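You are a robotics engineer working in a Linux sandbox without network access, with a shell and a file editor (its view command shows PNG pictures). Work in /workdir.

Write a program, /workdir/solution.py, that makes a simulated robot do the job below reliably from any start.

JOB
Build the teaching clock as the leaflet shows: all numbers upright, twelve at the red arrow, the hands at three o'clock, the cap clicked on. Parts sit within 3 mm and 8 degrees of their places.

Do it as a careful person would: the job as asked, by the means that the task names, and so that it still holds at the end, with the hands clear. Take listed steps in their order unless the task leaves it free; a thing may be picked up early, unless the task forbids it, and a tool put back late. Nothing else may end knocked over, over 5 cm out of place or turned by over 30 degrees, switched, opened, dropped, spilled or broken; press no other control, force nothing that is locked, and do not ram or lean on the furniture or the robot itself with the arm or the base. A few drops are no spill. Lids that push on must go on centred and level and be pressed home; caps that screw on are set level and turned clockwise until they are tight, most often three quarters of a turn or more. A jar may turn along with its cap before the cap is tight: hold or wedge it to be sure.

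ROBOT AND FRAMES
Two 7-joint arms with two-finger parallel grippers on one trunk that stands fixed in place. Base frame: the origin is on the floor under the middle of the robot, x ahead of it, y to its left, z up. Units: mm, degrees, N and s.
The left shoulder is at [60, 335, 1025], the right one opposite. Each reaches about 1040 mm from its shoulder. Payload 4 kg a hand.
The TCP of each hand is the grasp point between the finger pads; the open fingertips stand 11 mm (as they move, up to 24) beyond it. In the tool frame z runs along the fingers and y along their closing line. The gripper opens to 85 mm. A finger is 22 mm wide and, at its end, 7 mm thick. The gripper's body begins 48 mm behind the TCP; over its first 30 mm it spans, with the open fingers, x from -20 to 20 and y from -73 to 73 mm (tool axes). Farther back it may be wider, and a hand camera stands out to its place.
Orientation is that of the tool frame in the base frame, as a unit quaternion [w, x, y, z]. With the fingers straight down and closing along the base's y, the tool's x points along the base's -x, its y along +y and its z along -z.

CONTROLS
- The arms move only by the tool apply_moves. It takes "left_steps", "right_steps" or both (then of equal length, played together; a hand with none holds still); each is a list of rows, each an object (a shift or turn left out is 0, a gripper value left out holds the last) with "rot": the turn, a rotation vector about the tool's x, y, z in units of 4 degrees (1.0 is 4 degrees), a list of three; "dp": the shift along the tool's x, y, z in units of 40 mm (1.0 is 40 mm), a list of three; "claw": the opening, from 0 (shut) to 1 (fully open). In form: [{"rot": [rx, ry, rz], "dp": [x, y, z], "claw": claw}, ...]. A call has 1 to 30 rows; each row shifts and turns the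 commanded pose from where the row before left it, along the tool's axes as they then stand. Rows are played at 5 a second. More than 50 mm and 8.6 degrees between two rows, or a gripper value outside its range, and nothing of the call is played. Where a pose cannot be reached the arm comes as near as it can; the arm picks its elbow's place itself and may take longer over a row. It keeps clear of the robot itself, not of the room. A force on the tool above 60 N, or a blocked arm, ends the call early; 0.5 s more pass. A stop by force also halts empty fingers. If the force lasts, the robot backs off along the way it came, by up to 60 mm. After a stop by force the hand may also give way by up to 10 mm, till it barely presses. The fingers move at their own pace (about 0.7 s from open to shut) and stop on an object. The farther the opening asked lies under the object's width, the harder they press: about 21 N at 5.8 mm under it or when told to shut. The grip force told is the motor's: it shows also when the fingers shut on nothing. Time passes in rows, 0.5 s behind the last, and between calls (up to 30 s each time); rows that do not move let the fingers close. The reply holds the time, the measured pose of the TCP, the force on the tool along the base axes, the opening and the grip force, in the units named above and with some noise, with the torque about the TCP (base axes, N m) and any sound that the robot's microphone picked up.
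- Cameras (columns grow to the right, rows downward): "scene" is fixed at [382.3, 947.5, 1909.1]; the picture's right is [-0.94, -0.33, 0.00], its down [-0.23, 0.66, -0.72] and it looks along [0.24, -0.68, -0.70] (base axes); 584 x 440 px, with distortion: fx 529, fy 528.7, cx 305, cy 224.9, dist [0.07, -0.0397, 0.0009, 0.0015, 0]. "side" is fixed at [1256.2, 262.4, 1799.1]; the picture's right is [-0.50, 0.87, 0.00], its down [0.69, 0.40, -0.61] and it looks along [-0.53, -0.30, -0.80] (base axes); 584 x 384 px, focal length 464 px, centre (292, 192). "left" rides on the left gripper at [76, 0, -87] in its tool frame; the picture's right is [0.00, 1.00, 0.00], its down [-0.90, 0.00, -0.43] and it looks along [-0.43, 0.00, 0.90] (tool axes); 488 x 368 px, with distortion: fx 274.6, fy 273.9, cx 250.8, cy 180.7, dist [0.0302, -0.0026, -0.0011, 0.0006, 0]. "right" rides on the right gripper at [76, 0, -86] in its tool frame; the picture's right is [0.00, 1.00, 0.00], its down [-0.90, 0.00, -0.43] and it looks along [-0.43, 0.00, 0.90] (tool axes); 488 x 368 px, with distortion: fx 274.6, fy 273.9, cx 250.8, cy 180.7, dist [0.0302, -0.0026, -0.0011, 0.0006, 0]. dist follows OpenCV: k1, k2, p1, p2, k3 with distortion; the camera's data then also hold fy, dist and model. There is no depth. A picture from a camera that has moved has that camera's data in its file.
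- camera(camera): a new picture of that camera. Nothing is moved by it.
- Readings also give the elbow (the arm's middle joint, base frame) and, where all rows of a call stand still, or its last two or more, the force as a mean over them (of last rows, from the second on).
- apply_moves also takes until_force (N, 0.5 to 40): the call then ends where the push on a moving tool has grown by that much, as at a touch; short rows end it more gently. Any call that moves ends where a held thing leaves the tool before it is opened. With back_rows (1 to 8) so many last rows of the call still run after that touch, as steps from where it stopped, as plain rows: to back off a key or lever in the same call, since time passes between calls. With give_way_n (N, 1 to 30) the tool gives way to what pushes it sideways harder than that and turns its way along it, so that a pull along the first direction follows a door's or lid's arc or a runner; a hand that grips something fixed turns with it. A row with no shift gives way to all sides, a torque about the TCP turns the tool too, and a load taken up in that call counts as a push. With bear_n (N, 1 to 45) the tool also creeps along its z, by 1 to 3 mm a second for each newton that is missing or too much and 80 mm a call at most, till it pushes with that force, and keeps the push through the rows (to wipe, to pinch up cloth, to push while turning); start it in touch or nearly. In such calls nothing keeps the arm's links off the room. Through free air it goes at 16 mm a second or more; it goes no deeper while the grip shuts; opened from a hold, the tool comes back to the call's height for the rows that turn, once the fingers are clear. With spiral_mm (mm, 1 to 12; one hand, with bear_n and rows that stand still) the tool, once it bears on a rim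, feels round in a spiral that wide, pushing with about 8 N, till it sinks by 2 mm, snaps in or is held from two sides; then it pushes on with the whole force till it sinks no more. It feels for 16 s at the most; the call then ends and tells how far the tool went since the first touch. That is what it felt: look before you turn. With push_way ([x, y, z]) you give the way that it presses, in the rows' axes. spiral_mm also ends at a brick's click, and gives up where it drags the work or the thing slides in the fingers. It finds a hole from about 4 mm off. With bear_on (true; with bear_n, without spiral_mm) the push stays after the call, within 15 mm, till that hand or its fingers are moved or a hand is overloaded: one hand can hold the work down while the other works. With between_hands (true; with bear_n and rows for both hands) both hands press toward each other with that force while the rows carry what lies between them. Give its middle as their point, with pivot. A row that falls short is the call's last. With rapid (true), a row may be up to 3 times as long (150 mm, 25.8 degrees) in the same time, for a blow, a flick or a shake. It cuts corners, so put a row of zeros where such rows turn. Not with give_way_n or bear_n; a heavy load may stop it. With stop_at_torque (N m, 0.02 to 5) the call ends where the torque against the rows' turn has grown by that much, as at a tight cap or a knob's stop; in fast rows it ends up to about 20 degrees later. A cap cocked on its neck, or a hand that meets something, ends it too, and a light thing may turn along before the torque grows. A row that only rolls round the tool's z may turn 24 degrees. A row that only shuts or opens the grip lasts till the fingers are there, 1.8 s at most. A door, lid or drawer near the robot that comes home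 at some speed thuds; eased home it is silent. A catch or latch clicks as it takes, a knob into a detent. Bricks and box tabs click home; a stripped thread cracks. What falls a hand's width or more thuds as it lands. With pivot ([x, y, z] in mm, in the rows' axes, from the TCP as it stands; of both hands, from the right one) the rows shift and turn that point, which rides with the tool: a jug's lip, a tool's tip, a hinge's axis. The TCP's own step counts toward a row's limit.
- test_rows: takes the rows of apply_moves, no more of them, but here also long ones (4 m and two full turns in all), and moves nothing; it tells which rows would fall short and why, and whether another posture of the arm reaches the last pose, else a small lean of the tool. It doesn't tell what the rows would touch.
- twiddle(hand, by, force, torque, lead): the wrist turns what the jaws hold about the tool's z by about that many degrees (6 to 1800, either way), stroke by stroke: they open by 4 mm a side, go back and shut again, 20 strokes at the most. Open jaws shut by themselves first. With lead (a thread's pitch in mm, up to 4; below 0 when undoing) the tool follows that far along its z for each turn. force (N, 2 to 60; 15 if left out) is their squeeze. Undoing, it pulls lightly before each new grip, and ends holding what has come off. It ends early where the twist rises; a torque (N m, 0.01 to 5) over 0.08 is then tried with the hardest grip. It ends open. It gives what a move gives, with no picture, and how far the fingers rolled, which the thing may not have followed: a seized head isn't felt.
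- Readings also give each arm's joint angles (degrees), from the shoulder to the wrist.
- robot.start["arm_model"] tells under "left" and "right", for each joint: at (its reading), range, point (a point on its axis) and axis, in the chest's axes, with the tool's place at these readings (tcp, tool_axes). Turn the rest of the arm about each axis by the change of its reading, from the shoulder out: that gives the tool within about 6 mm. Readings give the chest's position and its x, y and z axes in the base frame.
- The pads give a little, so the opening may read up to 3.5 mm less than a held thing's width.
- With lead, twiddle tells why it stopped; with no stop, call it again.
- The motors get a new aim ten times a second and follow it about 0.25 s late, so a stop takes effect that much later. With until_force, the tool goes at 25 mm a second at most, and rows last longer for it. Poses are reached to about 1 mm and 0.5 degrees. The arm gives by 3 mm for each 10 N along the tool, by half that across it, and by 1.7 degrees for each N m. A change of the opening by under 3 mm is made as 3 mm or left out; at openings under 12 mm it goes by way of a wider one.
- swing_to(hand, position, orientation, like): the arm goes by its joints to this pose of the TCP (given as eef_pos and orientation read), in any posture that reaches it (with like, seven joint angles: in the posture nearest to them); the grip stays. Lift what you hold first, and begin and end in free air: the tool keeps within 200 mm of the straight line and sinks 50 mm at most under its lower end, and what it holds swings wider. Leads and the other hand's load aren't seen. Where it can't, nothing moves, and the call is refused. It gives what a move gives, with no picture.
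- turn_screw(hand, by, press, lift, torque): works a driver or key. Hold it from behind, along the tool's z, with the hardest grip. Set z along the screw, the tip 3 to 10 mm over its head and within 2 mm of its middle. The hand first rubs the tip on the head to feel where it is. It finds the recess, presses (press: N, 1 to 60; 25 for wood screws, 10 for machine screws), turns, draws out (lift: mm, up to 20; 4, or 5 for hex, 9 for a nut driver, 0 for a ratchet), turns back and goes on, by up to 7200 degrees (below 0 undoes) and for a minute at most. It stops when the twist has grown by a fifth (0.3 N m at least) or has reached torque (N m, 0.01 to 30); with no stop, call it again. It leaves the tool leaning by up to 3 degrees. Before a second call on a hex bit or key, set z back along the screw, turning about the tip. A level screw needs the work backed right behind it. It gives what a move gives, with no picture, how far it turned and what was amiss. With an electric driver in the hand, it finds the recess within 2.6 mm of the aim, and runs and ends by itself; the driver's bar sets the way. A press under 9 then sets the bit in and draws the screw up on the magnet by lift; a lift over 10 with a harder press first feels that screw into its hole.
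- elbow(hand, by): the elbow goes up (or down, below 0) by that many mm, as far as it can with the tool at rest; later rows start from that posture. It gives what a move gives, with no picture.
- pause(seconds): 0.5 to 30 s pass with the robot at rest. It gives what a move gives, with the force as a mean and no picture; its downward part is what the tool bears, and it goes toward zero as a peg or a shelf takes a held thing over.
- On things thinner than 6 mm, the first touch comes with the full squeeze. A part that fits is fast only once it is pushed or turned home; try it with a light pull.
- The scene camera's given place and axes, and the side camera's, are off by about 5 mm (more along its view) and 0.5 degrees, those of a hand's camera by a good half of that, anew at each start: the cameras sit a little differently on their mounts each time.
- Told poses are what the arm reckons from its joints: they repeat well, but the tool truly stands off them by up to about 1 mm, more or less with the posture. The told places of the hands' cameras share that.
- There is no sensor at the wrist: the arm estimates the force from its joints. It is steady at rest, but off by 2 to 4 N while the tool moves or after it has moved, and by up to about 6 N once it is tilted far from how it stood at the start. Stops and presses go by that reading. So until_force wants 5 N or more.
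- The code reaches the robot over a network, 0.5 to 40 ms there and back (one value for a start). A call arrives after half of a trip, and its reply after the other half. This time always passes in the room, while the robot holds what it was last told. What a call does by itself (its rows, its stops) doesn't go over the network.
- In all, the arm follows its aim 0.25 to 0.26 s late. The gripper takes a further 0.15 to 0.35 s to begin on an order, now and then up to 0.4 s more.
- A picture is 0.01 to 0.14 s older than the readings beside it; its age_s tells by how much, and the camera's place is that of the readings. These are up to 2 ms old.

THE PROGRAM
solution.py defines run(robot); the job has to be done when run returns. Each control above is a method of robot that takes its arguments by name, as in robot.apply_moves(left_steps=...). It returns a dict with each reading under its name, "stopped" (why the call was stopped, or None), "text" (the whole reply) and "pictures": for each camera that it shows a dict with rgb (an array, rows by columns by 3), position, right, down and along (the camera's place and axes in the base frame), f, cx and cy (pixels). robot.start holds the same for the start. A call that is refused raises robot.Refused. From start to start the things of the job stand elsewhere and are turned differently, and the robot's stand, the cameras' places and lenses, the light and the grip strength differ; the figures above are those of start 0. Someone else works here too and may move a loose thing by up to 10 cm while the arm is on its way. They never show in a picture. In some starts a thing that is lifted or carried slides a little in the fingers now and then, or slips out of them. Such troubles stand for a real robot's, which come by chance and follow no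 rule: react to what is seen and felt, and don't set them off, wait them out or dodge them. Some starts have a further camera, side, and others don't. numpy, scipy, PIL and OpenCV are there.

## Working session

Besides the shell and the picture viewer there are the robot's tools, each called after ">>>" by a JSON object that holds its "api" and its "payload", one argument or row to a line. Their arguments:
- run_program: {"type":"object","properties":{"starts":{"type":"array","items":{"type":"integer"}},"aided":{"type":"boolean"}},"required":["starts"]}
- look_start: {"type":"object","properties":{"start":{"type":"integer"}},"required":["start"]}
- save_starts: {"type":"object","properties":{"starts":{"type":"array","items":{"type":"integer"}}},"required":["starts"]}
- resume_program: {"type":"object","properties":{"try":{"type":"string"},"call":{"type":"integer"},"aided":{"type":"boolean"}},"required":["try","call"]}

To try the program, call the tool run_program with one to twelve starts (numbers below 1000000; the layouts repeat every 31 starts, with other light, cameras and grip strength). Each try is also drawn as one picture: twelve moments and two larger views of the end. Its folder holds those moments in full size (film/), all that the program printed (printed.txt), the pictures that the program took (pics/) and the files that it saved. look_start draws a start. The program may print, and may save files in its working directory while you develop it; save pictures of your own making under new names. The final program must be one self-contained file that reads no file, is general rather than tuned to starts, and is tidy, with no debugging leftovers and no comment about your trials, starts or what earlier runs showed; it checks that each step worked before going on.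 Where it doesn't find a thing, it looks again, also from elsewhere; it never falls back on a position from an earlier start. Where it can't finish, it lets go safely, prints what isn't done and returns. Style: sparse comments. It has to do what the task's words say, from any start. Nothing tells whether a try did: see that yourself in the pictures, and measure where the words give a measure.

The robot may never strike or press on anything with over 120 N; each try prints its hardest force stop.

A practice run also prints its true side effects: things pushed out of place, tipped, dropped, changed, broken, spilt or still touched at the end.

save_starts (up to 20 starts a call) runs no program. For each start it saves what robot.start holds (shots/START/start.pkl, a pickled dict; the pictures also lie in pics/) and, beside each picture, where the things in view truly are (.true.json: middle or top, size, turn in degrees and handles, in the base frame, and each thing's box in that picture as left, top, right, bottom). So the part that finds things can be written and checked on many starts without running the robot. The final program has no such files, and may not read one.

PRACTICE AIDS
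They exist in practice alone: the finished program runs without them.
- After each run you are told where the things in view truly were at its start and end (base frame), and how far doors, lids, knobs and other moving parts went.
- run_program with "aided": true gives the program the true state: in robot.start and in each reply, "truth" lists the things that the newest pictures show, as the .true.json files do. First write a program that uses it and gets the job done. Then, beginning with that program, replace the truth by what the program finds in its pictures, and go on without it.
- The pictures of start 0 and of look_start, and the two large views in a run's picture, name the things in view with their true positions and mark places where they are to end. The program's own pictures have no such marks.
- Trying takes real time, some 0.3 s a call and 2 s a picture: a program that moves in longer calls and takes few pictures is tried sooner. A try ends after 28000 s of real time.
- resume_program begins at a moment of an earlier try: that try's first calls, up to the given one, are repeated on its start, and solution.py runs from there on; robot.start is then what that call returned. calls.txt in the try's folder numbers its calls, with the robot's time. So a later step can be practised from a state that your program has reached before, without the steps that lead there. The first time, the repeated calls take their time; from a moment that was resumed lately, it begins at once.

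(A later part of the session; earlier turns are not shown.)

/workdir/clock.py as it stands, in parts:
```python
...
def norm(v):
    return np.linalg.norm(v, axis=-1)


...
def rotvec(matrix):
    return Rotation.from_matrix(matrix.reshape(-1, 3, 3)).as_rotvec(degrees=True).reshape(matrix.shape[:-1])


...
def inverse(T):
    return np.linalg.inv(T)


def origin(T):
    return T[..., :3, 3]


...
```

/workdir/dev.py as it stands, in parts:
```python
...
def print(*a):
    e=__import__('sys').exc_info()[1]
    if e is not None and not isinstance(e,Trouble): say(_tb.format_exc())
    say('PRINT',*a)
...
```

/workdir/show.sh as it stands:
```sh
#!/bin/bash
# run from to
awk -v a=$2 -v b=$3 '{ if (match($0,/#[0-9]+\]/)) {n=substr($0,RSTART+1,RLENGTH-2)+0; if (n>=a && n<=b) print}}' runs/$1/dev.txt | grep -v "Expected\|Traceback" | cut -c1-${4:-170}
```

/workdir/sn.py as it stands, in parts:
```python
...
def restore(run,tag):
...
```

```bash
cd /workdir; ./show.sh 020_start124 560 650 200 | head -30; echo; ./show.sh 020_start115 740 815 200 | head -20; echo; ./show.sh 020_start115 905 965 200 | grep -v "seated block" | head -30; echo; ./show.sh 020_start109 885 1060 200 | head -30; cat t43.py; cat t41.py; cat sn.py
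```

```text
[769 #563] held 0.87 [ 0.1 -0.1  0.6 -0.   0.  -0. ] open 20.00
[769 #563] face True [-0.4 -0.6  0. ]
[772 #565]   stop: INJECTED the held thing left the tool
[776 #568] face True [0.2 1.2 0. ]
[776 #568] seated cap 0.49 [-0.9 -1.6 -0.1 -0.   0.   0. ]
[778 #570] face True [-0.2 -1.   0.1]
[778 #570] seated cap 0.38 [-0.8  1.5 -0.1  0.   0.  -0. ]
[782 #572] face True [ 0.   0.9 -0.2]
[782 #572] seated cap 0.23 [ 1.  -0.7 -0.1 -0.  -0.  -0. ]
[782 #572] PRINT The cap needs another try: injected: the held thing left the tool.
[788 #577] inspect None ('black', array([642.9,  71. , 871.5]))
[792 #581] inspect None ('black', array([643.6,  70.9, 903.5]))
[817 #605] stock cap 1.15 [619.  35. 880.]
[827 #609] inspect cap 0.96 1.23 True 0 [619.4  34.9 878.8] tilt 180 ('black', array([619.3,  35.4, 880. ]))
[827 #609] PLAN cap right w20 tilt 180 lean 50->40 cost 28.7 tip [ 0.   0.  -1.5] rest
[841 #612] hover 0.53 [-0.8  2.1 -0.  -0.  -0.   0. ]
[841 #612] hover2 0.64 [-0.7  2.1 -0.  -0.  -0.   0. ]
[852 #618]   stop: INJECTED the held thing left the tool
[853 #619] PRINT The cap needs another try: injected: the held thing left the tool.
[860 #624] inspect cap 1.00 1.27 True 0 [605.3  82.9 878.9] tilt 180 ('black', array([601. ,  82.6, 871.5]))
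[860 #624] PRINT The cap needs another try: no grasp is free and within reach.
[868 #629] inspect cap 1.01 1.28 True 0 [605.6  82.9 878.7] tilt 180 ('black', array([605.3,  82.9, 878.9]))
[868 #629] PRINT The cap needs another try: no grasp is free and within reach.
[878 #634] inspect cap 1.01 1.28 True 0 [605.6  83.1 878.9] tilt 180 ('black', array([605.6,  82.9, 878.7]))
[878 #634] PRINT The cap needs another try: no grasp is free and within reach.
[888 #639] inspect cap 1.00 1.27 True 0 [605.4  83.1 878.8] tilt 180 ('black', array([605.6,  83.1, 878.9]))
[888 #639] PRINT The cap needs another try: no grasp is free and within reach.
[897 #644] inspect cap 1.00 1.27 True 0 [605.5  83.2 879.3] tilt 180 ('black', array([605.4,  83.1, 878.8]))
[897 #644] PRINT The cap needs another try: no grasp is free and within reach.
[905 #649] inspect cap 1.01 1.28 True 0 [605.8  83.1 879. ] tilt 180 ('black', array([605.5,  83.2, 879.3]))

[1057 #742] face True [ 0.4  0.1 -0.1]
[1057 #742] seated cap 0.28 [-0.4  0.1 -0.   0.  -0.  -0. ]
[1059 #744] face True [-0.7 -0.2  0.2]
[1059 #744] seated cap 0.30 [-0.5  0.8 -0.1  0.  -0.   0. ]
[1062 #746] face True [ 0.7  1.2 -0.1]
[1062 #746] seated cap 0.12 [ 0.2  0.3  0.  -0.   0.   0. ]
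[1062 #746] PRINT The cap needs another try: injected: the held thing left the tool.
[1067 #751] inspect None ('black', array([623.5,  43.8, 871.5]))
[1071 #755] inspect None ('black', array([636.8,  51. , 905.3]))
[1095 #779] stock cap 0.82 [586.   1. 881.] | cap 0.88 [781. 176. 864.]
[1127 #789] inspect None ('black', array([781.4, 176.5, 863.9]))
[1149 #799] inspect cap 0.76 1.00 True 0 [585.7   1.9 880.5] tilt 90 ('black', array([586.1,   1.2, 880.7]))
[1149 #799] PRINT The cap needs another try: no grasp is free and within reach.
[1174 #810] inspect cap 0.75 0.96 True 0 [585.4   2.1 880. ] tilt 90 ('black', array([585.7,   1.9, 880.5]))
[1174 #810] PRINT The cap needs another try: no grasp is free and within reach.

[1420 #909] inspect cap 0.75 0.95 True 0 [585.4   2.4 879.7] tilt 90 ('black', array([585.8,   2.2, 880.3]))
[1420 #909] PRINT The cap needs another try: no grasp is free and within reach.
[1426 #910] ----- review
[1429 #913] face True [-1.  -0.3  0.2]
[1434 #916] face True [ 0.  -0.3  0.1]
[1434 #916] seated hour hand 0.58 [-0.5 -0.   0.  -0.   0.   3. ]
[1434 #916] seated minute hand 0.89 [-0.6  0.2 -0.   0.   0.  -4.3]
[1434 #916] seated minute hand 0.87 [ 0.2  0.1 -0.   0.  -0.  -4.3]
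[1437 #919] face True [ 0.3  0.8 -0. ]
[1437 #919] seated minute hand 0.91 [-0.7 -0.4 -0.  -0.   0.  -4.3]
[1442 #922] face True [-0.3 -1.1  0. ]
[1442 #922] seated minute hand 0.87 [ 0.2  0.7 -0.1 -0.  -0.  -4.2]
[1444 #924] face True [ 0.1  0.8 -0. ]
[1444 #924] seated minute hand 0.79 [-0.3 -0.7 -0.  -0.  -0.  -4.7]
[1444 #924] PRINT The minute hand is no longer in its place.
[1444 #924] ===== minute hand (resume call 924)
[1447 #928] inspect minute hand 0.90 0.90 True 0 [635.2  50.4 889.1] tilt 0 ('blue', array([658. ,  50.5, 889.8]))
[1447 #928] PLAN minute hand left w23 tilt 0 lean 0->0 cost 0.4 tip [ 0.  0. -7.] FINAL
[1449 #930] hover 0.88 [-0.1 -0.4 -0.   0.  -0.  -0. ]
[1458 #940] held 0.92 [-0.1 -0.3 -0.3 -0.   0.   1.3] open 22.40
[1458 #940] face True [-0.5  0.1  0. ]
[1460 #942] held 0.95 [-0.  -0.2  0.2 -0.   0.   0.4] open 22.40
[1460 #942] near face [-0.   0.2 -1.5  0.   0.  -0. ]
[1466 #948] insert minute hand [ 0.7  0.3 -0.7 -0.3  0.1  0.1]
[1469 #951] seated minute hand 0.88 [ 0.8  0.1 -0.3  0.  -0.  -1.4]
[1469 #951] ===== cap (resume call 951)
[1489 #961] inspect cap 0.77 1.00 True 0 [585.6   2.  880.4] tilt 90 ('black', array([585.4,   2.4, 879.7]))
[1489 #961] PRINT The cap needs another try: no grasp is free and within reach.

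[1254 #892]   stop: INJECTED the held thing left the tool
[1256 #893] PRINT The cap needs another try: injected: the held thing left the tool.
[1261 #898] inspect None ('black', array([616.6,  66.4, 871.3]))
[1290 #925] stock cap 1.02 [628.   9. 861.] | cap 0.79 [780. 276. 866.]
[1311 #935] inspect cap 0.66 0.72 False 1 [629.1   7.2 859.2] tilt 90 ('black', array([628.2,   9.3, 861.4]))
[1311 #935] PRINT The cap needs another try: no grasp is free and within reach.
[1339 #947] inspect cap 0.68 0.73 False 1 [629.    7.5 859.3] tilt 90 ('black', array([629.1,   7.2, 859.2]))
[1339 #947] PRINT The cap needs another try: no grasp is free and within reach.
[1352 #954] inspect None ('black', array([629. ,   7.5, 859.3]))
[1377 #981] stock cap 0.91 [629.   7. 862.] | cap 0.79 [782. 276. 857.]
[1390 #987] inspect None ('black', array([628.7,   7.4, 862. ]))
[1414 #998] inspect None ('black', array([782.2, 275.6, 856.9]))
[1456 #1034] stock cap 0.99 [628.  11. 858.] | cap 0.78 [782. 277. 855.] | cap 0.42 [468. 474. 871.] | cap 0.53 [947. 372. 866.] | cap 0.68 [945. 359. 874.]
[1473 #1040] inspect None ('black', array([627.7,  10.6, 858.4]))
[1498 #1051] inspect None ('black', array([782.2, 276.8, 855.3]))
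[1506 #1055] inspect None ('black', array([944.6, 358.6, 874.1]))
[1506 #1055] PRINT The cap needs another try: the camera cannot get there.
from rl import *
import sys,cv2
# crops of the pictures before given calls, round a world point
out=[]
for spec in sys.argv[2:]:
    run,call,n,x,y,z=spec.split(','); R=Run(run); row=[]
    idx=[i for i in range(int(call)) if R.log[i][0]=='camera'][-int(n):]
    for i in idx:
        v=R.view(i); p=v.project(np.array([[float(x),float(y),float(z)]]))[0].astype(int)
        im=cv2.copyMakeBorder(v.rgb.clip(0,255).astype(np.uint8),200,200,200,200,0); p=p.clip(-100,500)+200
        row.append(cv2.resize(im[p[1]-70:p[1]+70,p[0]-70:p[0]+70],None,fx=2,fy=2,interpolation=cv2.INTER_CUBIC))
    out.append(np.hstack(row+[np.zeros_like(row[0])]*(4-len(row))))
cv2.imwrite(sys.argv[1],np.vstack(out)[...,::-1])
from sn import *
import time
def plan(c,part,pose,sh=[]):
    t0=time.time()
    pl=C.Planner(c.arms,part,c.face,c.relief(without=C.origin(pose)),c.bench.clutter)
    m=pl.next_move(pose,True,sh)
    A=m.source@m.grasp; B=m.target@m.grasp
    print('  ',m.arm.side,'FINAL' if m.final else 'rest','cost %.1f tilt %.0f->%.0f lean %.0f->%.0f'%(pl.total,C.angle_between(pose[:3,2],C.UP),C.angle_between(m.target[:3,2],C.UP),C.angle_between(A[:3,2],-C.UP),C.angle_between(B[:3,2],-C.UP)),C.carry(m.grasp,np.array([[0,0,24.]]))[0],'at',C.origin(C.inverse(c.face)@m.target),'%.1fs'%(time.time()-t0))
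    return m
if __name__=='__main__':
  for run in ('017_start67','017_start70','017_start71','017_start91'):
    c=restore(run,'end')
    t=max([t for t in c.loose if t.part.name=='cap'],key=lambda t:t.fit); part=t.part; pose=t.pose
    c.loose.remove(t); print(run)
    for i in range(5):
        m=plan(c,part,pose)
        if m.final: break
        pose=C.shifted(m.target,0.5*C.UP)
        if pose[2,2]>0.8: pose=C.frame(np.eye(3),np.r_[pose[:2,3],c.face[2,3]+8])
import pickle,zlib,numpy as np
import clock as C
np.set_printoptions(precision=1,suppress=True,linewidth=200)
class Rb:
    class Refused(Exception): pass
def restore(run,tag):
    d=pickle.load(open(f'/workdir/runs/{run}/snaps.pkl','rb')); s=[s for s in d['snaps'] if s['tag']==tag][0]
    r=Rb(); r.start=d['start']; c=C.Clockmaker(r); P={p.name:p for p in c.parts}; c.P=P
    c.face=s['face']; c.arm=c.arms[s['arm']=='right']; c.bench=C.Bench(s['height']); c.bench.ground,cl,*tk=pickle.loads(zlib.decompress(s['maps'])); c.bench.taken=tk[0] if tk else cl*0; c.bench.clutter=C.Relief(cl)
    for a,x in zip(c.arms,s['arms']): a.lens.error,a.mount,a.mounts,a.aim=x
    c.mounted={P[n]:v for n,v in s['mounted'].items()}
    for n,pose,fit,score,scores in s['loose']:
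        g=C.Guess(P[n],pose); g.fit,g.score,g.scores=fit,score,{P[k]:v for k,v in scores.items()}; c.loose.append(g)
    return c
```

```bash
cd /workdir; cat src/f_arm.py src/g_bench.py
```

```text
# ---------------------------------------------------------------- the arms

class Link:
    """The robot with its newest readings."""

    def __init__(self, robot):
        self.robot, self.readings, self.clicked = robot, robot.start, False

    def call(self, control, **arguments):
        try:
            reply = getattr(self.robot, control)(**arguments)
        except self.robot.Refused as refusal:
            raise Trouble(f"{control} was refused: {refusal}")
        if "clock" in reply:
            self.readings = reply
        self.clicked |= any(sound in str(reply.get("heard")) for sound in ("snap", "click"))
        return reply


class Arm:
    def __init__(self, link, side):
        self.link, self.side, self.lens = link, side, Lens()
        start = link.robot.start
        model = start["arm_model"][side]
        joints = np.array(model["point"])
        self.shoulder = joints[1] + start["chest position"]
        self.upper, self.fore = norm(joints[3] - joints[1]), norm(joints[5] - joints[3])
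        self.wrist = norm(model["tcp"] - joints[5])
        self.span = self.upper + self.fore
        self.base_sense = np.sign(model["axis"][0][2])
        self.roll_sense = -np.sign(np.dot(model["axis"][6], model["tool_axes"][2]))
        self.aim = self.pose
        self.mount, self.mounts = inverse(self.pose) @ View(start["pictures"][side], self.lens).told, []
        self.rest = self.leaning(self.shoulder + [315, 0.38 * self.shoulder[1], 60], -12, 0)

    def reading(self, name):
        return self.link.readings[f"{self.side}_{name}"]

    @property
    def pose(self):
        turn = Rotation.from_quat(np.roll(self.reading("orientation"), -1))
        return frame(turn.as_matrix(), self.reading("eef_pos"))

    @property
    def opening(self):
        return self.reading("gripper_width")

    def to_wrist(self, T):
        return origin(T) - self.wrist * T[..., :3, 2] - self.shoulder

    def bearing(self, T):
        reach = self.to_wrist(T)
        return np.degrees(np.arctan2(reach[..., 1], reach[..., 0]))

    def posture(self, T):
        """With the elbow up: the stretch of the arm and the twist, bend and roll of the wrist."""
        reach = self.to_wrist(T)
        stretch, along = norm(reach), unit(reach)
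        above = unit(UP - along * along[..., 2:])
        part = (stretch ** 2 + self.upper ** 2 - self.fore ** 2) / (2 * stretch)
        rise = np.sqrt((self.upper ** 2 - part ** 2).clip(0))
        forearm = unit(reach - part[..., None] * along - rise[..., None] * above)
        x, y, z = (T[..., :3, k] for k in range(3))
        side = np.cross(above, along)
        twist = np.degrees(np.arctan2(dot(z, side), dot(z, np.cross(side, forearm))))
        roll = np.degrees(np.arctan2(dot(forearm, y), dot(forearm, x)))
        return stretch, twist, angle_between(forearm, z), roll

    def strain(self, T, slack=0):
        """The cost of a tool pose; infinite where it is out of comfortable reach."""
        stretch, twist, bend, roll = self.posture(T)
        spare = self.span - stretch
        fine = ((spare > 7 - slack / 2) & (stretch > 330) & (bend > 24 - slack) & (bend < 110 + slack)
                & (abs(twist) < 95 + slack) & (abs(roll) < 158 + slack))
        cost = (((35 - spare) / 28).clip(0) ** 2 + ((45 - bend) / 25).clip(0) ** 2
                + ((bend - 95) / 20).clip(0) ** 2 + 0.6 * (roll / 158) ** 4)
        return np.where(fine, cost, np.inf)

    def within_reach(self, T):
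        reach = self.to_wrist(T)
        excess = (norm(reach) - self.span + 5).clip(0)
        return shifted(T, -unit(reach * [1, 1, 0]) * 1.1 * excess[..., None])

    def leaning(self, point, lean, roll):
        """A tool pose at the point, with the fingers leaning away from the shoulder."""
        axis = unit(np.cross(point - self.shoulder, UP))
        return self.from_coordinates(np.r_[point, lean * axis[:2], roll])

    def coordinates(self, T, roll_near=None):
        """Place, lean and roll; straight lines in these keep off the last joint's stop."""
        lean = aligning(-UP, T[:3, 2])
        x = lean.T @ T[:3, 0]
        roll = np.degrees(np.arctan2(x[1], x[0])) - self.bearing(T)
        near = self.posture(T)[3] if roll_near is None else roll_near
        return np.r_[origin(T), rotvec(lean)[:2], near + wrap(roll - near)]

    def from_coordinates(self, c):
        lean = rotation(c[..., 3:] * [1, 1, 0])
        yaw = c[..., 5] + self.bearing(frame(lean @ DOWNWARD, c[..., :3]))
        return frame(lean @ yawed(yaw) @ DOWNWARD, c[..., :3])

    @property
    def here(self):
        return self.coordinates(self.aim, self.roll_sense * self.reading("joint angles")[6])

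    def line(self, waypoints, step):
        """Poses from the present aim through waypoints in coordinates, a row apart."""
        corners = np.array([self.here, *waypoints])
        fine = np.vstack([corners[:1], *np.linspace(corners[:-1], corners[1:], 21, axis=1)[:, 1:]])
        poses = self.from_coordinates(fine)
        steps = offset(poses[1:], poses[:-1])
        rows = np.r_[0, np.cumsum(np.maximum(norm(steps[:, :3]) / step, norm(steps[:, 3:]) / 8.0) + 1e-6)]
        evenly = np.linspace(0, rows[-1], int(rows[-1]) + 2)
        return self.from_coordinates(np.column_stack([np.interp(evenly, rows, column) for column in fine.T]))

    def play(self, poses, opening=None, **options):
        """Plays the poses as rows; gives the reason if the robot stopped early."""
        rows = []
        for step in inverse(poses[:-1]) @ poses[1:]:
            rows.append({"dp": (origin(step) / 40).tolist(), "rot": (rotvec(step[:3, :3]) / 4).tolist()})
        if opening is not None:
            rows[0]["claw"] = float(np.clip(opening / FULL_OPENING, 0, 1))
        for first in range(0, len(rows), 30):
            reply = self.link.call("apply_moves", **{f"{self.side}_steps": rows[first:first + 30]}, **options)
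            if reply["stopped"]:
                self.aim = self.pose
                return reply["stopped"]
        if norm(offset(self.pose, poses[-1])) > 3 and not options:
            self.link.call("pause", seconds=0.5)
        lag = 12 if self.reading("joint angles")[3] < 35 else 4
        self.aim = self.pose if "bear_n" in options or norm(offset(self.pose, poses[-1])) > lag else poses[-1]
        return None

    def move(self, goal, step=45, **options):
        """A short straight move."""
        return self.play(self.line([self.coordinates(goal, self.here[5])], step), **options)

    def shift(self, by, **options):
        return self.move(shifted(self.aim, by), **options)

    def steer(self, goal):
        """Moves until the readings agree with the pose."""
        for gain in (1, 0.8, 0.6, 0.5, 0.5):
            error = offset(goal, self.pose)
            if norm(error[:3]) < 0.35 and norm(error[3:]) < 0.35:
                return
            if stopped := self.move(nudged(self.aim, gain * error), step=12):
                raise Trouble(stopped)
        if norm(offset(goal, self.pose)) > 3:
            raise Trouble("the arm does not get to its place")

    def grip(self, opening):
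        self.play(np.array([self.aim] * 2), opening)

    def bear_down(self, force, rows=3, **options):
        return self.play(np.array([self.aim] * (rows + 1)), bear_n=force, push_way=(-self.aim[2, :3]).tolist(), **options)

    def untwist(self):
        """Goes to rest by the joints, in the posture with the elbow up."""
        stretch, _, bend, roll = self.posture(self.rest)
        elbow = 2 * np.degrees(np.arccos(stretch / self.span))
        like = np.array([self.base_sense * self.bearing(self.rest), 15, 0, elbow, 0, bend, self.roll_sense * roll])
        turn = np.roll(Rotation.from_matrix(self.rest[:3, :3]).as_quat(), 1)
        try:
            self.link.call("swing_to", hand=self.side, position=origin(self.rest).tolist(), orientation=turn.tolist(),
                           like=like.tolist())
        except Trouble as trouble:
            print(f"The {self.side} arm keeps its posture: {trouble}.")
        self.aim = self.pose

    def contorted(self):
        joints = self.reading("joint angles")
        return abs(joints[0]) > 100 or abs(joints[4]) > 125 or joints[5] < 5

    def picture(self):
        view = View(self.link.call("camera", camera=self.side)["pictures"][self.side], self.lens)
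        self.mounts.append(inverse(self.pose) @ view.told)
        self.mount = nudged(self.mount, np.median(offset(np.array(self.mounts), self.mount), 0))
        view.tool, view.opening = view.told @ inverse(self.mount), self.opening
        view.hidden = hand_mask(view)
        return view

    def viewpoints(self, target, distance):
        """Tool poses that show the target above the fingers."""
        leans = np.vstack([[0, 0, 0], polar(np.array([[14], [28]]), np.arange(0, 360, 45)).reshape(-1, 3)])
        turns = (rotation(leans)[:, None] @ yawed(np.arange(0, 360, 30)) @ DOWNWARD).reshape(-1, 3, 3)
        return self.regarding(target, distance, turns)

    def regarding(self, target, distance, turns):
        sight = turns @ self.mount[:3, :3] @ unit(np.array([0, -0.15, 1]))
        return frame(turns, target - distance * sight - turns @ origin(self.mount))


# ---------------------------------------------------------------- the bench and what is in the way

CELL, BENCH_CORNER, BENCH_CELLS = 2.0, np.array([200.0, -800.0]), (440, 860)

# Boxes round the hand in the tool frame. Those of side 1 or -1 ride on a finger, with y from its pad.
FINGER_BOXES = [((-11, 0, -13), (11, 8, FINGERTIP)), ((-20, 0, -30), (20, 22, -13)), ((-20, -15, -78), (20, 45, -30))]
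BODY_BOXES = [((-40, -36, -150), (40, 36, -78)), ((-48, -44, -370), (48, 44, -150)), ((55, -18, -120), (98, 18, -78)),
              ((-60, -18, -120), (-36, 18, -76)), ((40, -48, -180), (88, 48, -148))]


class Box:
    def __init__(self, low, high, side=0):
        low, high = np.array([low, high], float) * [1, side or 1, 1]
        self.side, self.middle, self.half = side, (low + high) / 2, abs(high - low) / 2
        self.pad = high[2] == FINGERTIP
        counts = np.ceil(self.half / (3 if self.pad else 8)).astype(int) + 1
        grid = lattice(*[np.linspace(-1, 1, count) for count in counts]).reshape(-1, 3)
        self.skin = (grid[abs(grid).max(1) == 1] * self.half).astype(np.float32)

    def placed(self, tools, opening):
        middle = self.middle + np.multiply.outer(self.side * np.asarray(opening) / 2, [0, 1, 0])
        return tools @ frame(p=middle)


HAND = ([Box(*box, side) for box in FINGER_BOXES for side in (1, -1)] + [Box(*box) for box in BODY_BOXES])


def hand_mask(view):
    """The pixels that the fingers may cover."""
    mask = view.cover([carry(box.placed(view.tool, view.opening), box.skin) for box in HAND[:4]], 2)
    mask[-view.size[1] // 6:] = True
    return mask


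def hand_bottom(tools, opening):
    boxes = [(box, box.placed(tools, opening)) for box in HAND]
    return np.min([placed[..., 2, 3] - abs(placed[..., 2, :3]) @ box.half for box, placed in boxes], 0)


def way_out(tool):
    """The steepest direction in the plane of the pads."""
    return unit(UP - tool[:3, 1] * tool[2, 1])


def cell_middles(every=1):
    return lattice(*[np.arange(0, count, every) * CELL + at for count, at in zip(BENCH_CELLS, BENCH_CORNER)])


def spread(heights, radius):
    size = 2 * round(radius / CELL) + 1
    shape = cv2.MORPH_ELLIPSE if radius < 20 else cv2.MORPH_RECT
    return cv2.dilate(heights, cv2.getStructuringElement(shape, (size, size)))


def pile(heights, points):
    """Raises the heights under a convex body to its top."""
    footprint = np.zeros(heights.shape, np.uint8)
    cells = np.round((points[:, :2] - BENCH_CORNER) / CELL * 8).astype(np.int32)[:, ::-1]
    cv2.fillConvexPoly(footprint, cv2.convexHull(cells.copy()), 1, shift=3)
    np.maximum(heights, footprint * np.float32(points[:, 2].max()), out=heights)


def above(heights, points):
    cells = ((points[..., :2] - BENCH_CORNER.astype(np.float32)) / CELL + 0.5).astype(np.int32)
    return points[..., 2] - heights[cells[..., 0].clip(0, BENCH_CELLS[0] - 1), cells[..., 1].clip(0, BENCH_CELLS[1] - 1)]


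class Relief:
    """Heights over the bench, widened by the berth that the pads and the rest of the hand keep."""

    def __init__(self, heights):
        self.exact = heights
        self.narrow, self.wide, self.nearby = (spread(heights, radius) for radius in (2, 8, 96))

    def clearance(self, tools, opening, tight=False):
        """How high the hand stays over the relief at each pose, up to 20 mm, and how much of it dips in.

        Points far above the bench count less, as the heights of unknown things are overrated.
        """
        for_pads, for_body = (self.exact, self.narrow) if tight else (self.narrow, self.wide)
        gap, dips = np.full(len(tools), 20.0), np.zeros(len(tools))
        for box in HAND:
            placed = box.placed(tools, opening).astype(np.float32)
            low = above(self.nearby, origin(placed)) - abs(placed[:, 2, :3]) @ box.half < 25
            for some in np.array_split(np.flatnonzero(low), low.sum() // 5000 + 1):
                points = carry(placed[some], box.skin)
                over = above(for_pads, points) if box.pad else above(for_body, points) - 4
                gap[some] = np.minimum(gap[some], over.min(1))
                dips[some] += ((over < 0) * np.exp((BENCH_HEIGHT - points[..., 2]) / 90)).sum(1)
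        return gap, dips


class Bench:
    """The bench top with its boards, and the things on it that are no part of the job."""

    def __init__(self, height):
        self.height = height
        self.ground = np.full(BENCH_CELLS, height, np.float32)
        self.taken = np.zeros(BENCH_CELLS, np.float32)
        self.clutter = Relief(self.taken)

    def relief(self, face, placed):
        """The ground with the clock face and the placed parts, given as pairs of part and pose."""
        heights = self.ground.copy()
        if face is not None:
            pile(heights, carry(face, slab(circle(FACE_RADIUS, 72), 0, 0)))
            pile(heights, carry(face, slab(circle(AXLE_RADIUS), 0, AXLE_HEIGHT)))
        for part, pose in placed:
            for piece in part.pieces:
                pile(heights, carry(pose, piece))
        return Relief(heights)

    def may_hold(self, point, face):
        """Whether a part can lie there: on the bench, near the clock, and not within something tall."""
        return (abs(point[2] - self.height - 30) < 40 and norm((point - origin(face))[:2]) < 640
                and above(self.taken, point) > -40)

    def chart_boards(self, views, face):
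        """The boards are oblongs a little redder than the bench."""
        places = cell_middles()
        points = np.dstack([places, np.full(BENCH_CELLS, self.height + BOARD_HEIGHT)])
        tints = []
        for view in views:
            tint = np.log(view.rgb[..., 0] / view.rgb[..., 2])
            wood = cv2.erode(view.masks["wood"].astype(np.uint8), np.ones((5, 5))) > 0
            tints.append(sample(np.where(wood, tint, np.float32("nan")), view.project(points)))
        seen = np.isfinite(tints) & (norm(places - face[:2, 3]) > FACE_RADIUS + 8)
        tints, biases = np.where(seen, tints, 0), 0
        for _ in range(5):
            mosaic = (tints - seen * biases).sum(0) / seen.sum(0).clip(1)
            biases = (tints - seen * mosaic).sum((1, 2), keepdims=True) / seen.sum((1, 2), keepdims=True).clip(1)
        known = seen.any(0).astype(np.float32)
        mosaic = (mosaic - cv2.blur(mosaic, (31, 31)) / cv2.blur(known, (31, 31)).clip(0.01)) * known
        around, yaws, scores = lattice(*[np.arange(-190, 191, CELL)] * 2), np.arange(-30, 30.1, 1), []
        for yaw in yaws:
            beyond = (abs(around @ yawed(yaw)[:2, :2]) - BOARD_SIZE / 2).max(-1)
            edge = -beyond * np.exp(-(beyond / 6) ** 2)
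            scores.append(cv2.filter2D(mosaic.astype(np.float32), -1, edge / abs(edge).sum()))
        score, yaw = np.max(scores, 0), yaws[np.argmax(scores, 0)]
        self.ground[:] = self.height
        for _ in range(2):
            peak = np.unravel_index(score.argmax(), score.shape)
            board = frame(yawed(yaw[peak]), points[peak])
            if score[peak] > 0.012:
                pile(self.ground, carry(board, slab(oblong(*BOARD_SIZE / 2), 0, 0)))
            score[norm(places - places[peak]) < BOARD_SIZE.min()] = 0

    def chart_clutter(self, views, face):
        """Carves away the space through which the views show wood, the clock face or a part."""
        places, levels = cell_middles(3), self.height + np.arange(6, 320, 12)
        points = np.stack([np.dstack([places, np.full(places.shape[:2], z)]) for z in levels]).astype(np.float32)
        free, seen = np.zeros((2,) + points.shape[:-1])
        for view in views:
            known = view.masks["wood"].astype(np.uint8)
            hulls = [blob.hull for colour in COLOURS for blob in blobs(view, colour)]
            hulls.append(view.project(carry(face, slab(circle(FACE_RADIUS), 0, 0)))[:24].clip(-2000, 2000))
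            for hull in hulls:
                cv2.fillConvexPoly(known, hull.astype(np.int32), 1)
                cv2.polylines(known, [hull.astype(np.int32)], True, 1, 5)
            known = cv2.morphologyEx(cv2.medianBlur(known, 3), cv2.MORPH_OPEN, np.ones((7, 7)))
            _, regions, sizes, _ = cv2.connectedComponentsWithStats(known)
            known = (known * (sizes[regions, cv2.CC_STAT_AREA] > 8000)).astype(np.float32)
            known[view.hidden] = np.nan
            shown = sample(known, view.project(points))
            free, seen = free + (shown > 0.5), seen + np.isfinite(shown)
        open_ground = free[0] > 0.5 * seen[0]
        front = np.percentile(places[open_ground][:, 0], 2)
        footprint = ~open_ground & (places[..., 0] > front + 40)
        footprint = cv2.morphologyEx(footprint.astype(np.uint8), cv2.MORPH_OPEN, np.ones((2, 2)))
        standing = np.minimum.accumulate(free <= 0.34 * seen, 0).sum(0).astype(np.float32)
        tops = footprint * (self.height + 12 * cv2.dilate(standing * footprint, np.ones((3, 3))))
        closed = cv2.morphologyEx(tops, cv2.MORPH_CLOSE, cv2.getStructuringElement(cv2.MORPH_ELLIPSE, (17, 17)))
        closed, core = (np.kron(a, np.ones((3, 3), np.float32))[1:BENCH_CELLS[0] + 1, 1:BENCH_CELLS[1] + 1]
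                        for a in (closed, cv2.erode(tops, np.ones((3, 3)))))
        self.clutter, self.taken = Relief(closed), core
```

```bash
cd /workdir; cat > t53.py <<'E'
from sn import *
for r in ('020_start124','020_start115','020_start109'):
    c=restore(r,'end')
    print(r, C.origin(c.face), C.rotvec(c.face[:3,:3]))
    for t in c.loose:
        if t.part.name=='cap': 
            p=C.inverse(c.face)@t.pose
            print('  ',C.origin(p), 'r %.1f'%C.norm(p[:2,3]), p[:3,2], t.fit)
E
python3 t53.py; python3 t43.py tmp/a.png 020_start124,624,4,605,83,879 020_start115,799,4,585,2,881 020_start109,935,4,629,7,860
```

```text
020_start124 [643.4  70.5 870.5] [ -0.   -0.  -93.5]
   [-10.2 -38.7   8.2] r 40.0 [-0.  0. -1.] 1.0145614856362648
020_start115 [635.   51.3 871.8] [  0.    0.  -89.7]
   [ 48.5 -49.7   8. ] r 69.4 [-0.9  0.5  0. ] 0.7471181899832902
020_start109 [624.3 141.  870.3] [  0.    0.  -89.5]
```

View /workdir/tmp/a.png

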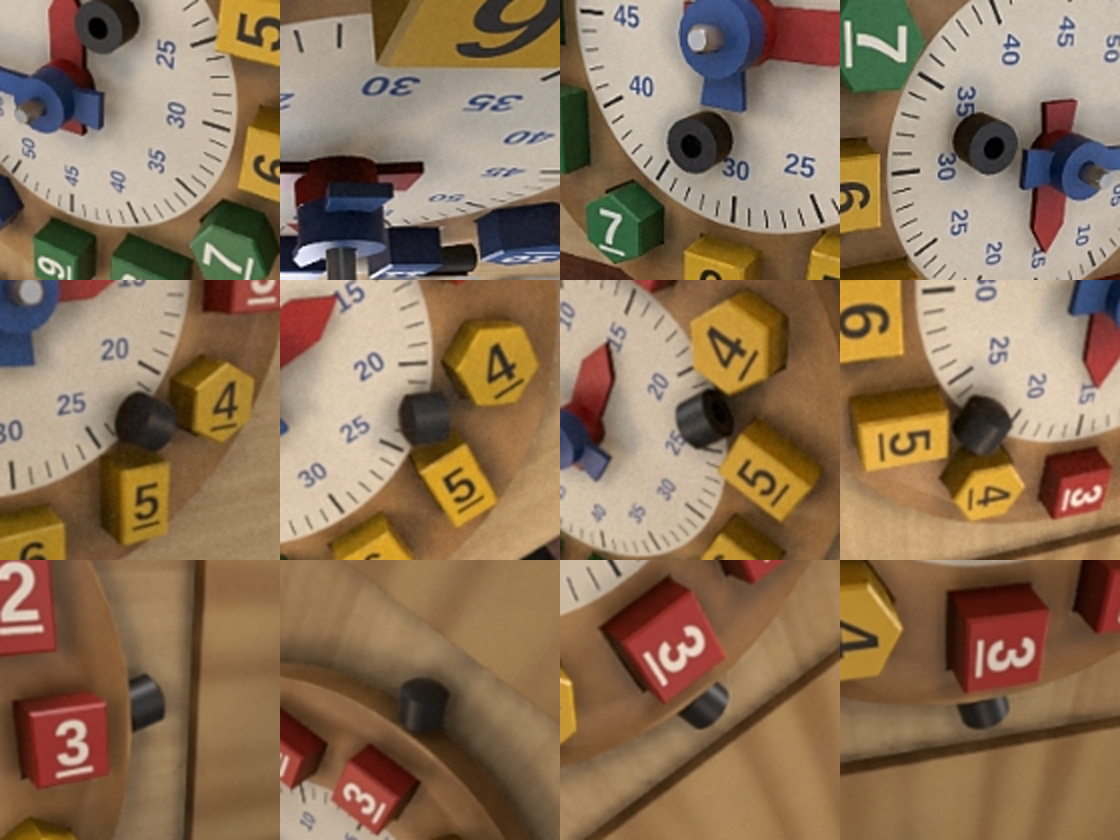

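```bash
cd /workdir; cat src/e_see.py
```

```text
# ---------------------------------------------------------------- the parts in pictures

COMPASS = polar(1, np.arange(0, 360, 11.25))[:, :2]


def colour_masks(rgb):
    """Sorts the pixels by their colour as against the wood's."""
    logs = np.log(cv2.GaussianBlur(rgb, (0, 0), 0.7) + 4)
    red, blue = logs[..., 0] - logs[..., 1], logs[..., 2] - logs[..., 1]
    woody = (red > 0.1) & (red < 0.5) & (blue < -0.2) & (blue > -0.7) & (logs[..., 1] > 4.2)
    wood = np.median(logs[woody], 0) if woody.sum() > 500 else np.log([175, 135, 90])
    red, blue, light = red - wood[0] + wood[1], blue - wood[2] + wood[1], logs[..., 0] - wood[0]
    warmth = blue + 2 * red
    return {"red": (red > 0.2) & ((warmth > 1.05) | (warmth > 0.6) & (light > -0.15)),
            "yellow": (warmth < -0.24) & (blue < -0.1) & (red > -0.17),
            "green": (warmth < -0.3) & (red < -0.17) & (blue < 0.25),
            "blue": ((blue > 0.55) | (blue > 0.4) & (red < -0.36)) & (warmth > -0.6),
            "black": (light < -0.35) & (blue < 0.6) & (abs(warmth) < 0.35) & (blue - 0.35 * light > 0.38),
            "wood": (abs(warmth) < 0.2) & (blue < 0.17) & (blue > -0.5) & (light > -0.9)}


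class Blob:
    """A patch of one colour in a view."""

    def __init__(self, view, outline):
        self.view, self.hull = view, cv2.convexHull(outline)[:, 0]
        moments = cv2.moments(self.hull)
        self.middle = np.array([moments["m10"], moments["m01"]]) / moments["m00"]
        self.extent = (self.hull @ COMPASS.T).max(0) + 0.5
        self.ray = unit(view.pose[:3, :3] @ view.rays(self.middle))
        self.spot = view.ground(self.middle, BENCH_HEIGHT + 20)
        self.area = moments["m00"] * (dot(self.spot - view.eye, view.pose[:3, 2]) / view.focal) ** 2
        self.whole = (self.hull.min() > 1 and (self.hull < np.subtract(view.size, 2)).all()
                      and not view.hidden[self.hull[:, 1], self.hull[:, 0]].any())


def blobs(view, colour):
    mask = cv2.morphologyEx(view.masks[colour].astype(np.uint8), cv2.MORPH_CLOSE, np.ones((3, 3)))
    if colour == "black":
        mask = cv2.morphologyEx(mask, cv2.MORPH_OPEN, np.ones((5, 5)))
    outlines = cv2.findContours(mask, cv2.RETR_EXTERNAL, cv2.CHAIN_APPROX_SIMPLE)[0]
    found = [Blob(view, outline) for outline in outlines if cv2.contourArea(outline) > 60]
    least, most = (200, 750) if colour == "black" else (400, 3000)
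    return [blob for blob in found if blob.whole and least < blob.area < most]


def meeting(patches):
    """Where the rays through the blobs meet."""
    level = 0.01 * np.outer(UP, UP)
    across = np.array([np.eye(3) - np.outer(blob.ray, blob.ray) for blob in patches])
    pulls = sum(a @ blob.view.eye for a, blob in zip(across, patches))
    return np.linalg.solve(across.sum(0) + level, pulls + level @ UP * (BENCH_HEIGHT + 20))


def pixel_motion(view, points, centre, normals):
    """The points' places along the normals in the picture, and their change with a step of the part."""
    pose = view.pose
    local = (points - origin(pose)) @ pose[:3, :3]
    slope = dot(local[..., :2], normals) / local[..., 2]
    way = np.concatenate([np.broadcast_to(normals, local[..., :2].shape), -slope[..., None]], -1) @ pose[:3, :3].T
    way *= view.focal / local[..., 2:]
    change = np.concatenate([way, np.radians(np.cross(points - centre, way))], -1)
    return slope * view.focal + normals @ (view.centre + view.drift), change


def rough_poses(part, patches):
    """The few poses, out of many first guesses, whose outlines best fill the blobs."""
    standing = np.array([aligning(base, -UP) for base in part.bases[:4]])
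    turns = (yawed(np.arange(0, 360, 30))[:, None] @ standing).reshape(-1, 3, 3)
    turns = np.concatenate([turns, Rotation.random(30, random_state=0).as_matrix()])
    poses = frame(turns, meeting(patches) - turns @ part.middle)
    for softness in np.geomspace(6, 1, 14):
        corners, errors, changes = carry(poses, part.corners), [], []
        for blob in patches:
            outermost = (blob.view.project(corners) @ COMPASS.T).argmax(1)
            points = np.take_along_axis(corners, outermost[..., None], 1)
            place, change = pixel_motion(blob.view, points, origin(poses)[:, None], COMPASS)
            errors.append(blob.extent - place)
            changes.append(change)
        errors, changes = np.concatenate(errors, 1), np.concatenate(changes, 1)
        errors -= np.median(errors, 1, keepdims=True).clip(-1.2, 0.6)
        weighted = np.swapaxes(changes / (1 + (errors[..., None] / softness) ** 2), 1, 2)
        steps = np.linalg.solve(weighted @ changes + 0.15 * np.eye(6), weighted @ errors[..., None])
        poses = nudged(poses, steps[..., 0])
    misfit, chosen = np.log1p(errors ** 2).mean(1), []
    alike = frame(part.twins[:, None] @ part.spins).reshape(-1, 4, 4)
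    for pose in poses[misfit.argsort()][:np.sum(misfit < misfit.min() + 0.5)]:
        if all(norm(offset(other @ alike, pose)).min() > 12 for other in chosen):
            chosen.append(pose)
    resting = frame(turns[:18], meeting(patches))[[0, *range(1, 18, 3)]] if isinstance(part, Cap) else []
    return [*chosen[:3], *resting]


def outline_points(part, pose, view):
    """Points on the part's outline in a view, in its own frame, with the outward normals in the picture."""
    flats = [view.project(carry(pose, piece)).astype(np.float32) for piece in part.pieces]
    rings = [cv2.convexHull(flat, returnPoints=False)[:, 0] for flat in flats]
    points, normals = [], []
    for piece, flat, ring in zip(part.pieces, flats, rings):
        others = [f[r] for f, r in zip(flats, rings) if f is not flat]
        for a, b in zip(ring, np.roll(ring, -1)):
            edge = flat[b] - flat[a]
            count = min(int(norm(edge) / 2.5 + 0.4), 60)
            for share in (np.arange(count) + 0.5) / max(count, 1):
                pixel = tuple(map(float, flat[a] + share * edge))
                if all(cv2.pointPolygonTest(other, pixel, True) < -2.5 for other in others):
                    points.append(piece[a] + share * (piece[b] - piece[a]))
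                    normals.append(unit(np.array([edge[1], -edge[0]])))
    points, normals = np.reshape(points, (-1, 3)), np.reshape(normals, (-1, 2))
    _, y, z = carry(inverse(view.tool) @ pose, points).T
    off_pads = (abs(y) < view.opening / 2 - 1.8) | (z > FINGERTIP + 1)
    return points[off_pads], normals[off_pads]


def contrast(view, pixels, normals):
    """How sharply the picture changes across the pixels, from 0 to 1."""
    inner, outer = (np.log(sample(view.rgb, pixels + step * normals) + 25) for step in (-1.3, 1.3))
    return np.nan_to_num(np.tanh(norm(outer - inner) / 0.45))


def find_edges(view, colour, pixels, normals, search):
    """How far out along each normal the colour ends, or any edge lies if no colour is given.

    Not a number where no clear edge is near.
    """
    steps = np.arange(-search - 2, search + 2.1, 0.5)
    strips = pixels[:, None] + steps[:, None] * normals[:, None]
    if colour is None:
        sharp = contrast(view, strips, normals[:, None])
        peaks = (sharp[:, 4:-4] >= np.maximum(sharp[:, 3:-5], sharp[:, 5:-3])) & (sharp[:, 4:-4] > 0.25)
        fall = peaks * (2 + sharp[:, 4:-4] - 0.1 * abs(steps[4:-4]))
    else:
        inside = (-2 * np.log(sample(view.rgb, strips)[..., 0] + 10) if colour == "black"
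                  else sample(view.masks[colour].astype(np.float32), strips))
        fall = np.nan_to_num(inside[:, :-8] + inside[:, 2:-6] - inside[:, 6:-2] - inside[:, 8:])
    best = (fall - 0.03 * abs(steps[4:-4])).argmax(1)
    shift, clear = steps[4:-4][best], fall[np.arange(len(best)), best] > 1.3
    across = np.arange(-3, 3.1, 0.5)
    for _ in range(2):
        strips = pixels[:, None] + (shift[:, None] + across)[..., None] * normals[:, None]
        rgb = sample(view.rgb, strips) ** 2 / 255
        inner, outer = rgb[:, :2].mean(1, keepdims=True), rgb[:, -2:].mean(1, keepdims=True)
        share = dot(rgb - outer, inner - outer) / (dot(inner - outer, inner - outer) + 1)
        distinct = norm(inner - outer)[:, 0] > 8
        shift = shift + distinct * np.nan_to_num(0.5 * share.clip(0, 1).sum(1) - 3.25)
    return np.where(clear & (distinct | (colour is None)), shift, np.nan)


def numeral_misfit(block, pose, view):
    """Rows of the number's misfit and of its change with a step of the block, scaled like an edge's."""
    flat, ink = block.mark
    points = carry(pose, flat)
    around = view.project(points) + np.array([[0, 0], [1, 0], [0, 1], [-1, 0], [0, -1]])[:, None]
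    grey = sample(view.rgb, around)[..., int(block.colour == "red")]
    if facing(block, pose, view.eye) < 0.3 or not np.isfinite(grey).all():
        return np.zeros((0, 7))
    rows = np.c_[-grey[0], pixel_motion(view, points, origin(pose), (grey[1:3] - grey[3:]).T / 2)[1]]
    shading = np.c_[np.ones(len(flat)), flat[:, :2]]
    basis = np.c_[ink[:, None] * shading, shading]
    shares = np.linalg.lstsq(basis, rows, rcond=None)[0]
    rows, depth = rows - basis @ shares, -shares[0, 0]
    return rows / (2 * depth) if depth > max(0.8 * rows[:, 0].std(), 4) else rows[:0]


def refine(part, guess, views, doubt=(9, 9, 9, 30, 30, 30), axes=np.eye(3), read=False, close=False):
    """Fits the outline, and a number that has been read, to the views; gives the share of it on an edge too.

    Doubt is that of the guess, along and about the axes. A close guess takes any edge, whatever its colour.
    Several views may drift a little against each other, as the arms' readings are not exact.
    """
    trust = np.kron(np.eye(2), axes) / np.asarray(doubt, float)
    trust, pose = trust @ trust.T, guess
    for search in (5, 4, 3, 3, 2) if close else (10, 7, 5, 3, 3, 2):
        pull, stiffness, edges, merits = -trust @ offset(pose, guess), trust, [], []
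        for view in views:
            points, normals = outline_points(part, pose, view)
            points = carry(pose, points)
            pixels = view.project(points)
            errors = find_edges(view, None if close else part.colour, pixels, normals, search)
            unseen = view.obscured(points)
            if part.colour in view.taken:
                unseen |= sample(view.taken[part.colour], pixels) > 0
            found, errors = np.isfinite(errors) & ~unseen, np.nan_to_num(errors)
            weights = found / (1 + (errors / (0.3 * search)) ** 2)
            changes = pixel_motion(view, points, origin(pose), normals)[1]
            pull, stiffness = pull + changes.T * weights @ errors, stiffness + changes.T * weights @ changes
            if read and isinstance(part, Block):
                rows = numeral_misfit(part, pose, view)
                pull, stiffness = pull + rows[:, 0] @ rows[:, 1:], stiffness + rows[:, 1:].T @ rows[:, 1:]
            edges.append((view, normals, weights, errors, changes))
            merits += list(found * np.exp(-errors ** 2 / 2) + 0.5 * unseen)
        step = np.linalg.solve(stiffness, pull)
        pose = nudged(pose, step)
        for view, normals, weights, errors, changes in edges if len(views) > 1 else []:
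            left_over = normals.T * weights @ (errors - changes @ step) - 5 * view.drift
            view.drift = view.drift + np.linalg.solve(normals.T * weights @ normals + 5 * np.eye(2), left_over)
    return pose, sum(merits) / max(len(merits), 1)


def facing(part, poses, eyes):
    """The cosine of the angle at which the marked face is seen."""
    middle = part.mark[0].mean(0)
    return dot(poses[..., :3, :3] @ unit(middle), unit(eyes - carry(poses, middle[None])[..., 0, :]))


def legibility(part, poses, views):
    """How well the mark shows at each pose, and how squarely its face was seen."""
    points, ink = part.mark
    shifts = lattice(*[np.linspace(-1.2, 1.2, 5)] * 2, [0]).reshape(-1, 1, 1, 3)
    wanted, total, weight = unit(ink - ink.mean()), 0, 0
    for view in views:
        grey = view.colours(carry(poses, points + shifts))[..., int(part.colour == "red")]
        grey = grey / grey.mean(-1, keepdims=True) - 1
        match = (grey @ wanted / np.hypot(norm(grey), 0.06 * len(ink) ** 0.5)).max(0)
        free = view.obscured(carry(poses, points[::5])).mean(-1) < 0.15
        shown = (facing(part, poses, view.eye) - 0.15).clip(0) * np.isfinite(match) * free
        total, weight = total + shown * np.nan_to_num(match), weight + shown
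    return total / (weight + 0.03), weight


def in_fingers(part, guess, view):
    """The pose of a held part and how well it fits. If it slides between the pads, it is most likely downward."""
    closing = view.tool[:3, 1]
    across = unit(np.cross(closing, -UP))
    axes = np.column_stack([across, closing, np.cross(across, closing)])

    def fitted(start):
        pose, fit = refine(part, start, [view], (0.25, 0.5, 0.7, 0.5, 0.4, 0.7), axes, read=True, close=True)
        match = legibility(part, pose[None], [view])[0][0] if isinstance(part, Block) else 0
        return fit + 0.3 * max(match, 0) - norm(offset(pose, guess)) / 100, fit, pose

    best = fitted(guess)
    if best[1] < 0.65:
        shifts, trials = lattice(np.arange(-6, 7), [0], np.arange(-4, 11)).reshape(-1, 3), []
        for turn in lattice((-6, 0, 6), np.arange(-30, 31, 6), (-5, 0, 5)).reshape(-1, 3):
            turned = nudged(guess, np.r_[0, 0, 0, axes @ turn])
            points, normals = outline_points(part, turned, view)
            pixels = view.project(carry(turned, points) + (shifts @ axes.T)[:, None])
            sharp = contrast(view, pixels, normals).mean(1) - norm(shifts * [3, 0, 1]) / 100
            trials.append((sharp.max() - norm(turn * [2, 1, 2]) / 200, shifted(turned, axes @ shifts[sharp.argmax()])))
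        for _, start in sorted(trials, key=lambda trial: -trial[0])[:4]:
            slid = fitted(start)
            best = slid if slid[0] > best[0] + 0.08 else best
    return best[2], best[1]


def settle(part, guess, views, read=False):
    """Refines a pose, taking it as resting on a face where that fits about as well."""
    pose, fit = refine(part, guess, views, read=read)
    level, tilt = part.levelled(pose)
    if tilt < 10:
        level, level_fit = refine(part, level, views, (9, 9, 9, 0.001, 0.001, 30), read=read)
        if level_fit > fit - 0.06 or tilt < 3.5:
            return level, level_fit + 0.04
    return pose, fit


class Guess:
    """Where a loose part is thought to be."""

    def __init__(self, part, pose):
        self.part, self.pose = part, pose
        self.fit, self.score, self.scores = 0.0, 1.0, {part: 1.0}

    @property
    def middle(self):
        return carry(self.pose, self.part.middle[None])[0]


class Sighting(Guess):
    """A part's pose as the views show it. Until its mark is read, it may be any of the open twins."""

    def __init__(self, part, guess, views):
        super().__init__(part, guess)
        self.read, self.open, views = True, [], [copy(view) for view in views]
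        self.pose, self.fit = settle(part, guess, views)
        self.score = self.fit
        if part.mark is not None:
            twins = self.pose @ frame(part.twins)
            if isinstance(part, Cap):
                twins[1] = settle(part, twins[1], views)[0]
            match, shown = legibility(part, twins, views)
            self.read = match.max() > max(0.68, np.sort(match)[-2] + 0.06)
            odds = match if self.read else match - 2 * shown * (match < 0.5) - 0.02 * abs(twins[:, 2, 2])
            self.pose, self.fit = settle(part, twins[odds.argmax()], views, self.read)
            self.open = [] if self.read else twins[(shown < 0.25) | (match > 0.5)]
            self.score = self.fit + (0.4 * max(match.max() - 0.3, 0) if self.read or len(self.open) else -0.2)


def identify(parts, patches, views):
    """The likeliest sighting of the blobs, with the scores of all the parts that they might be."""
    sightings = [Sighting(part, pose, views) for part in parts for pose in rough_poses(part, patches)]
    best = max(sightings, key=lambda sighting: sighting.score)
    best.scores = {part: max(s.score for s in sightings if s.part is part) for part in parts}
    return best
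```

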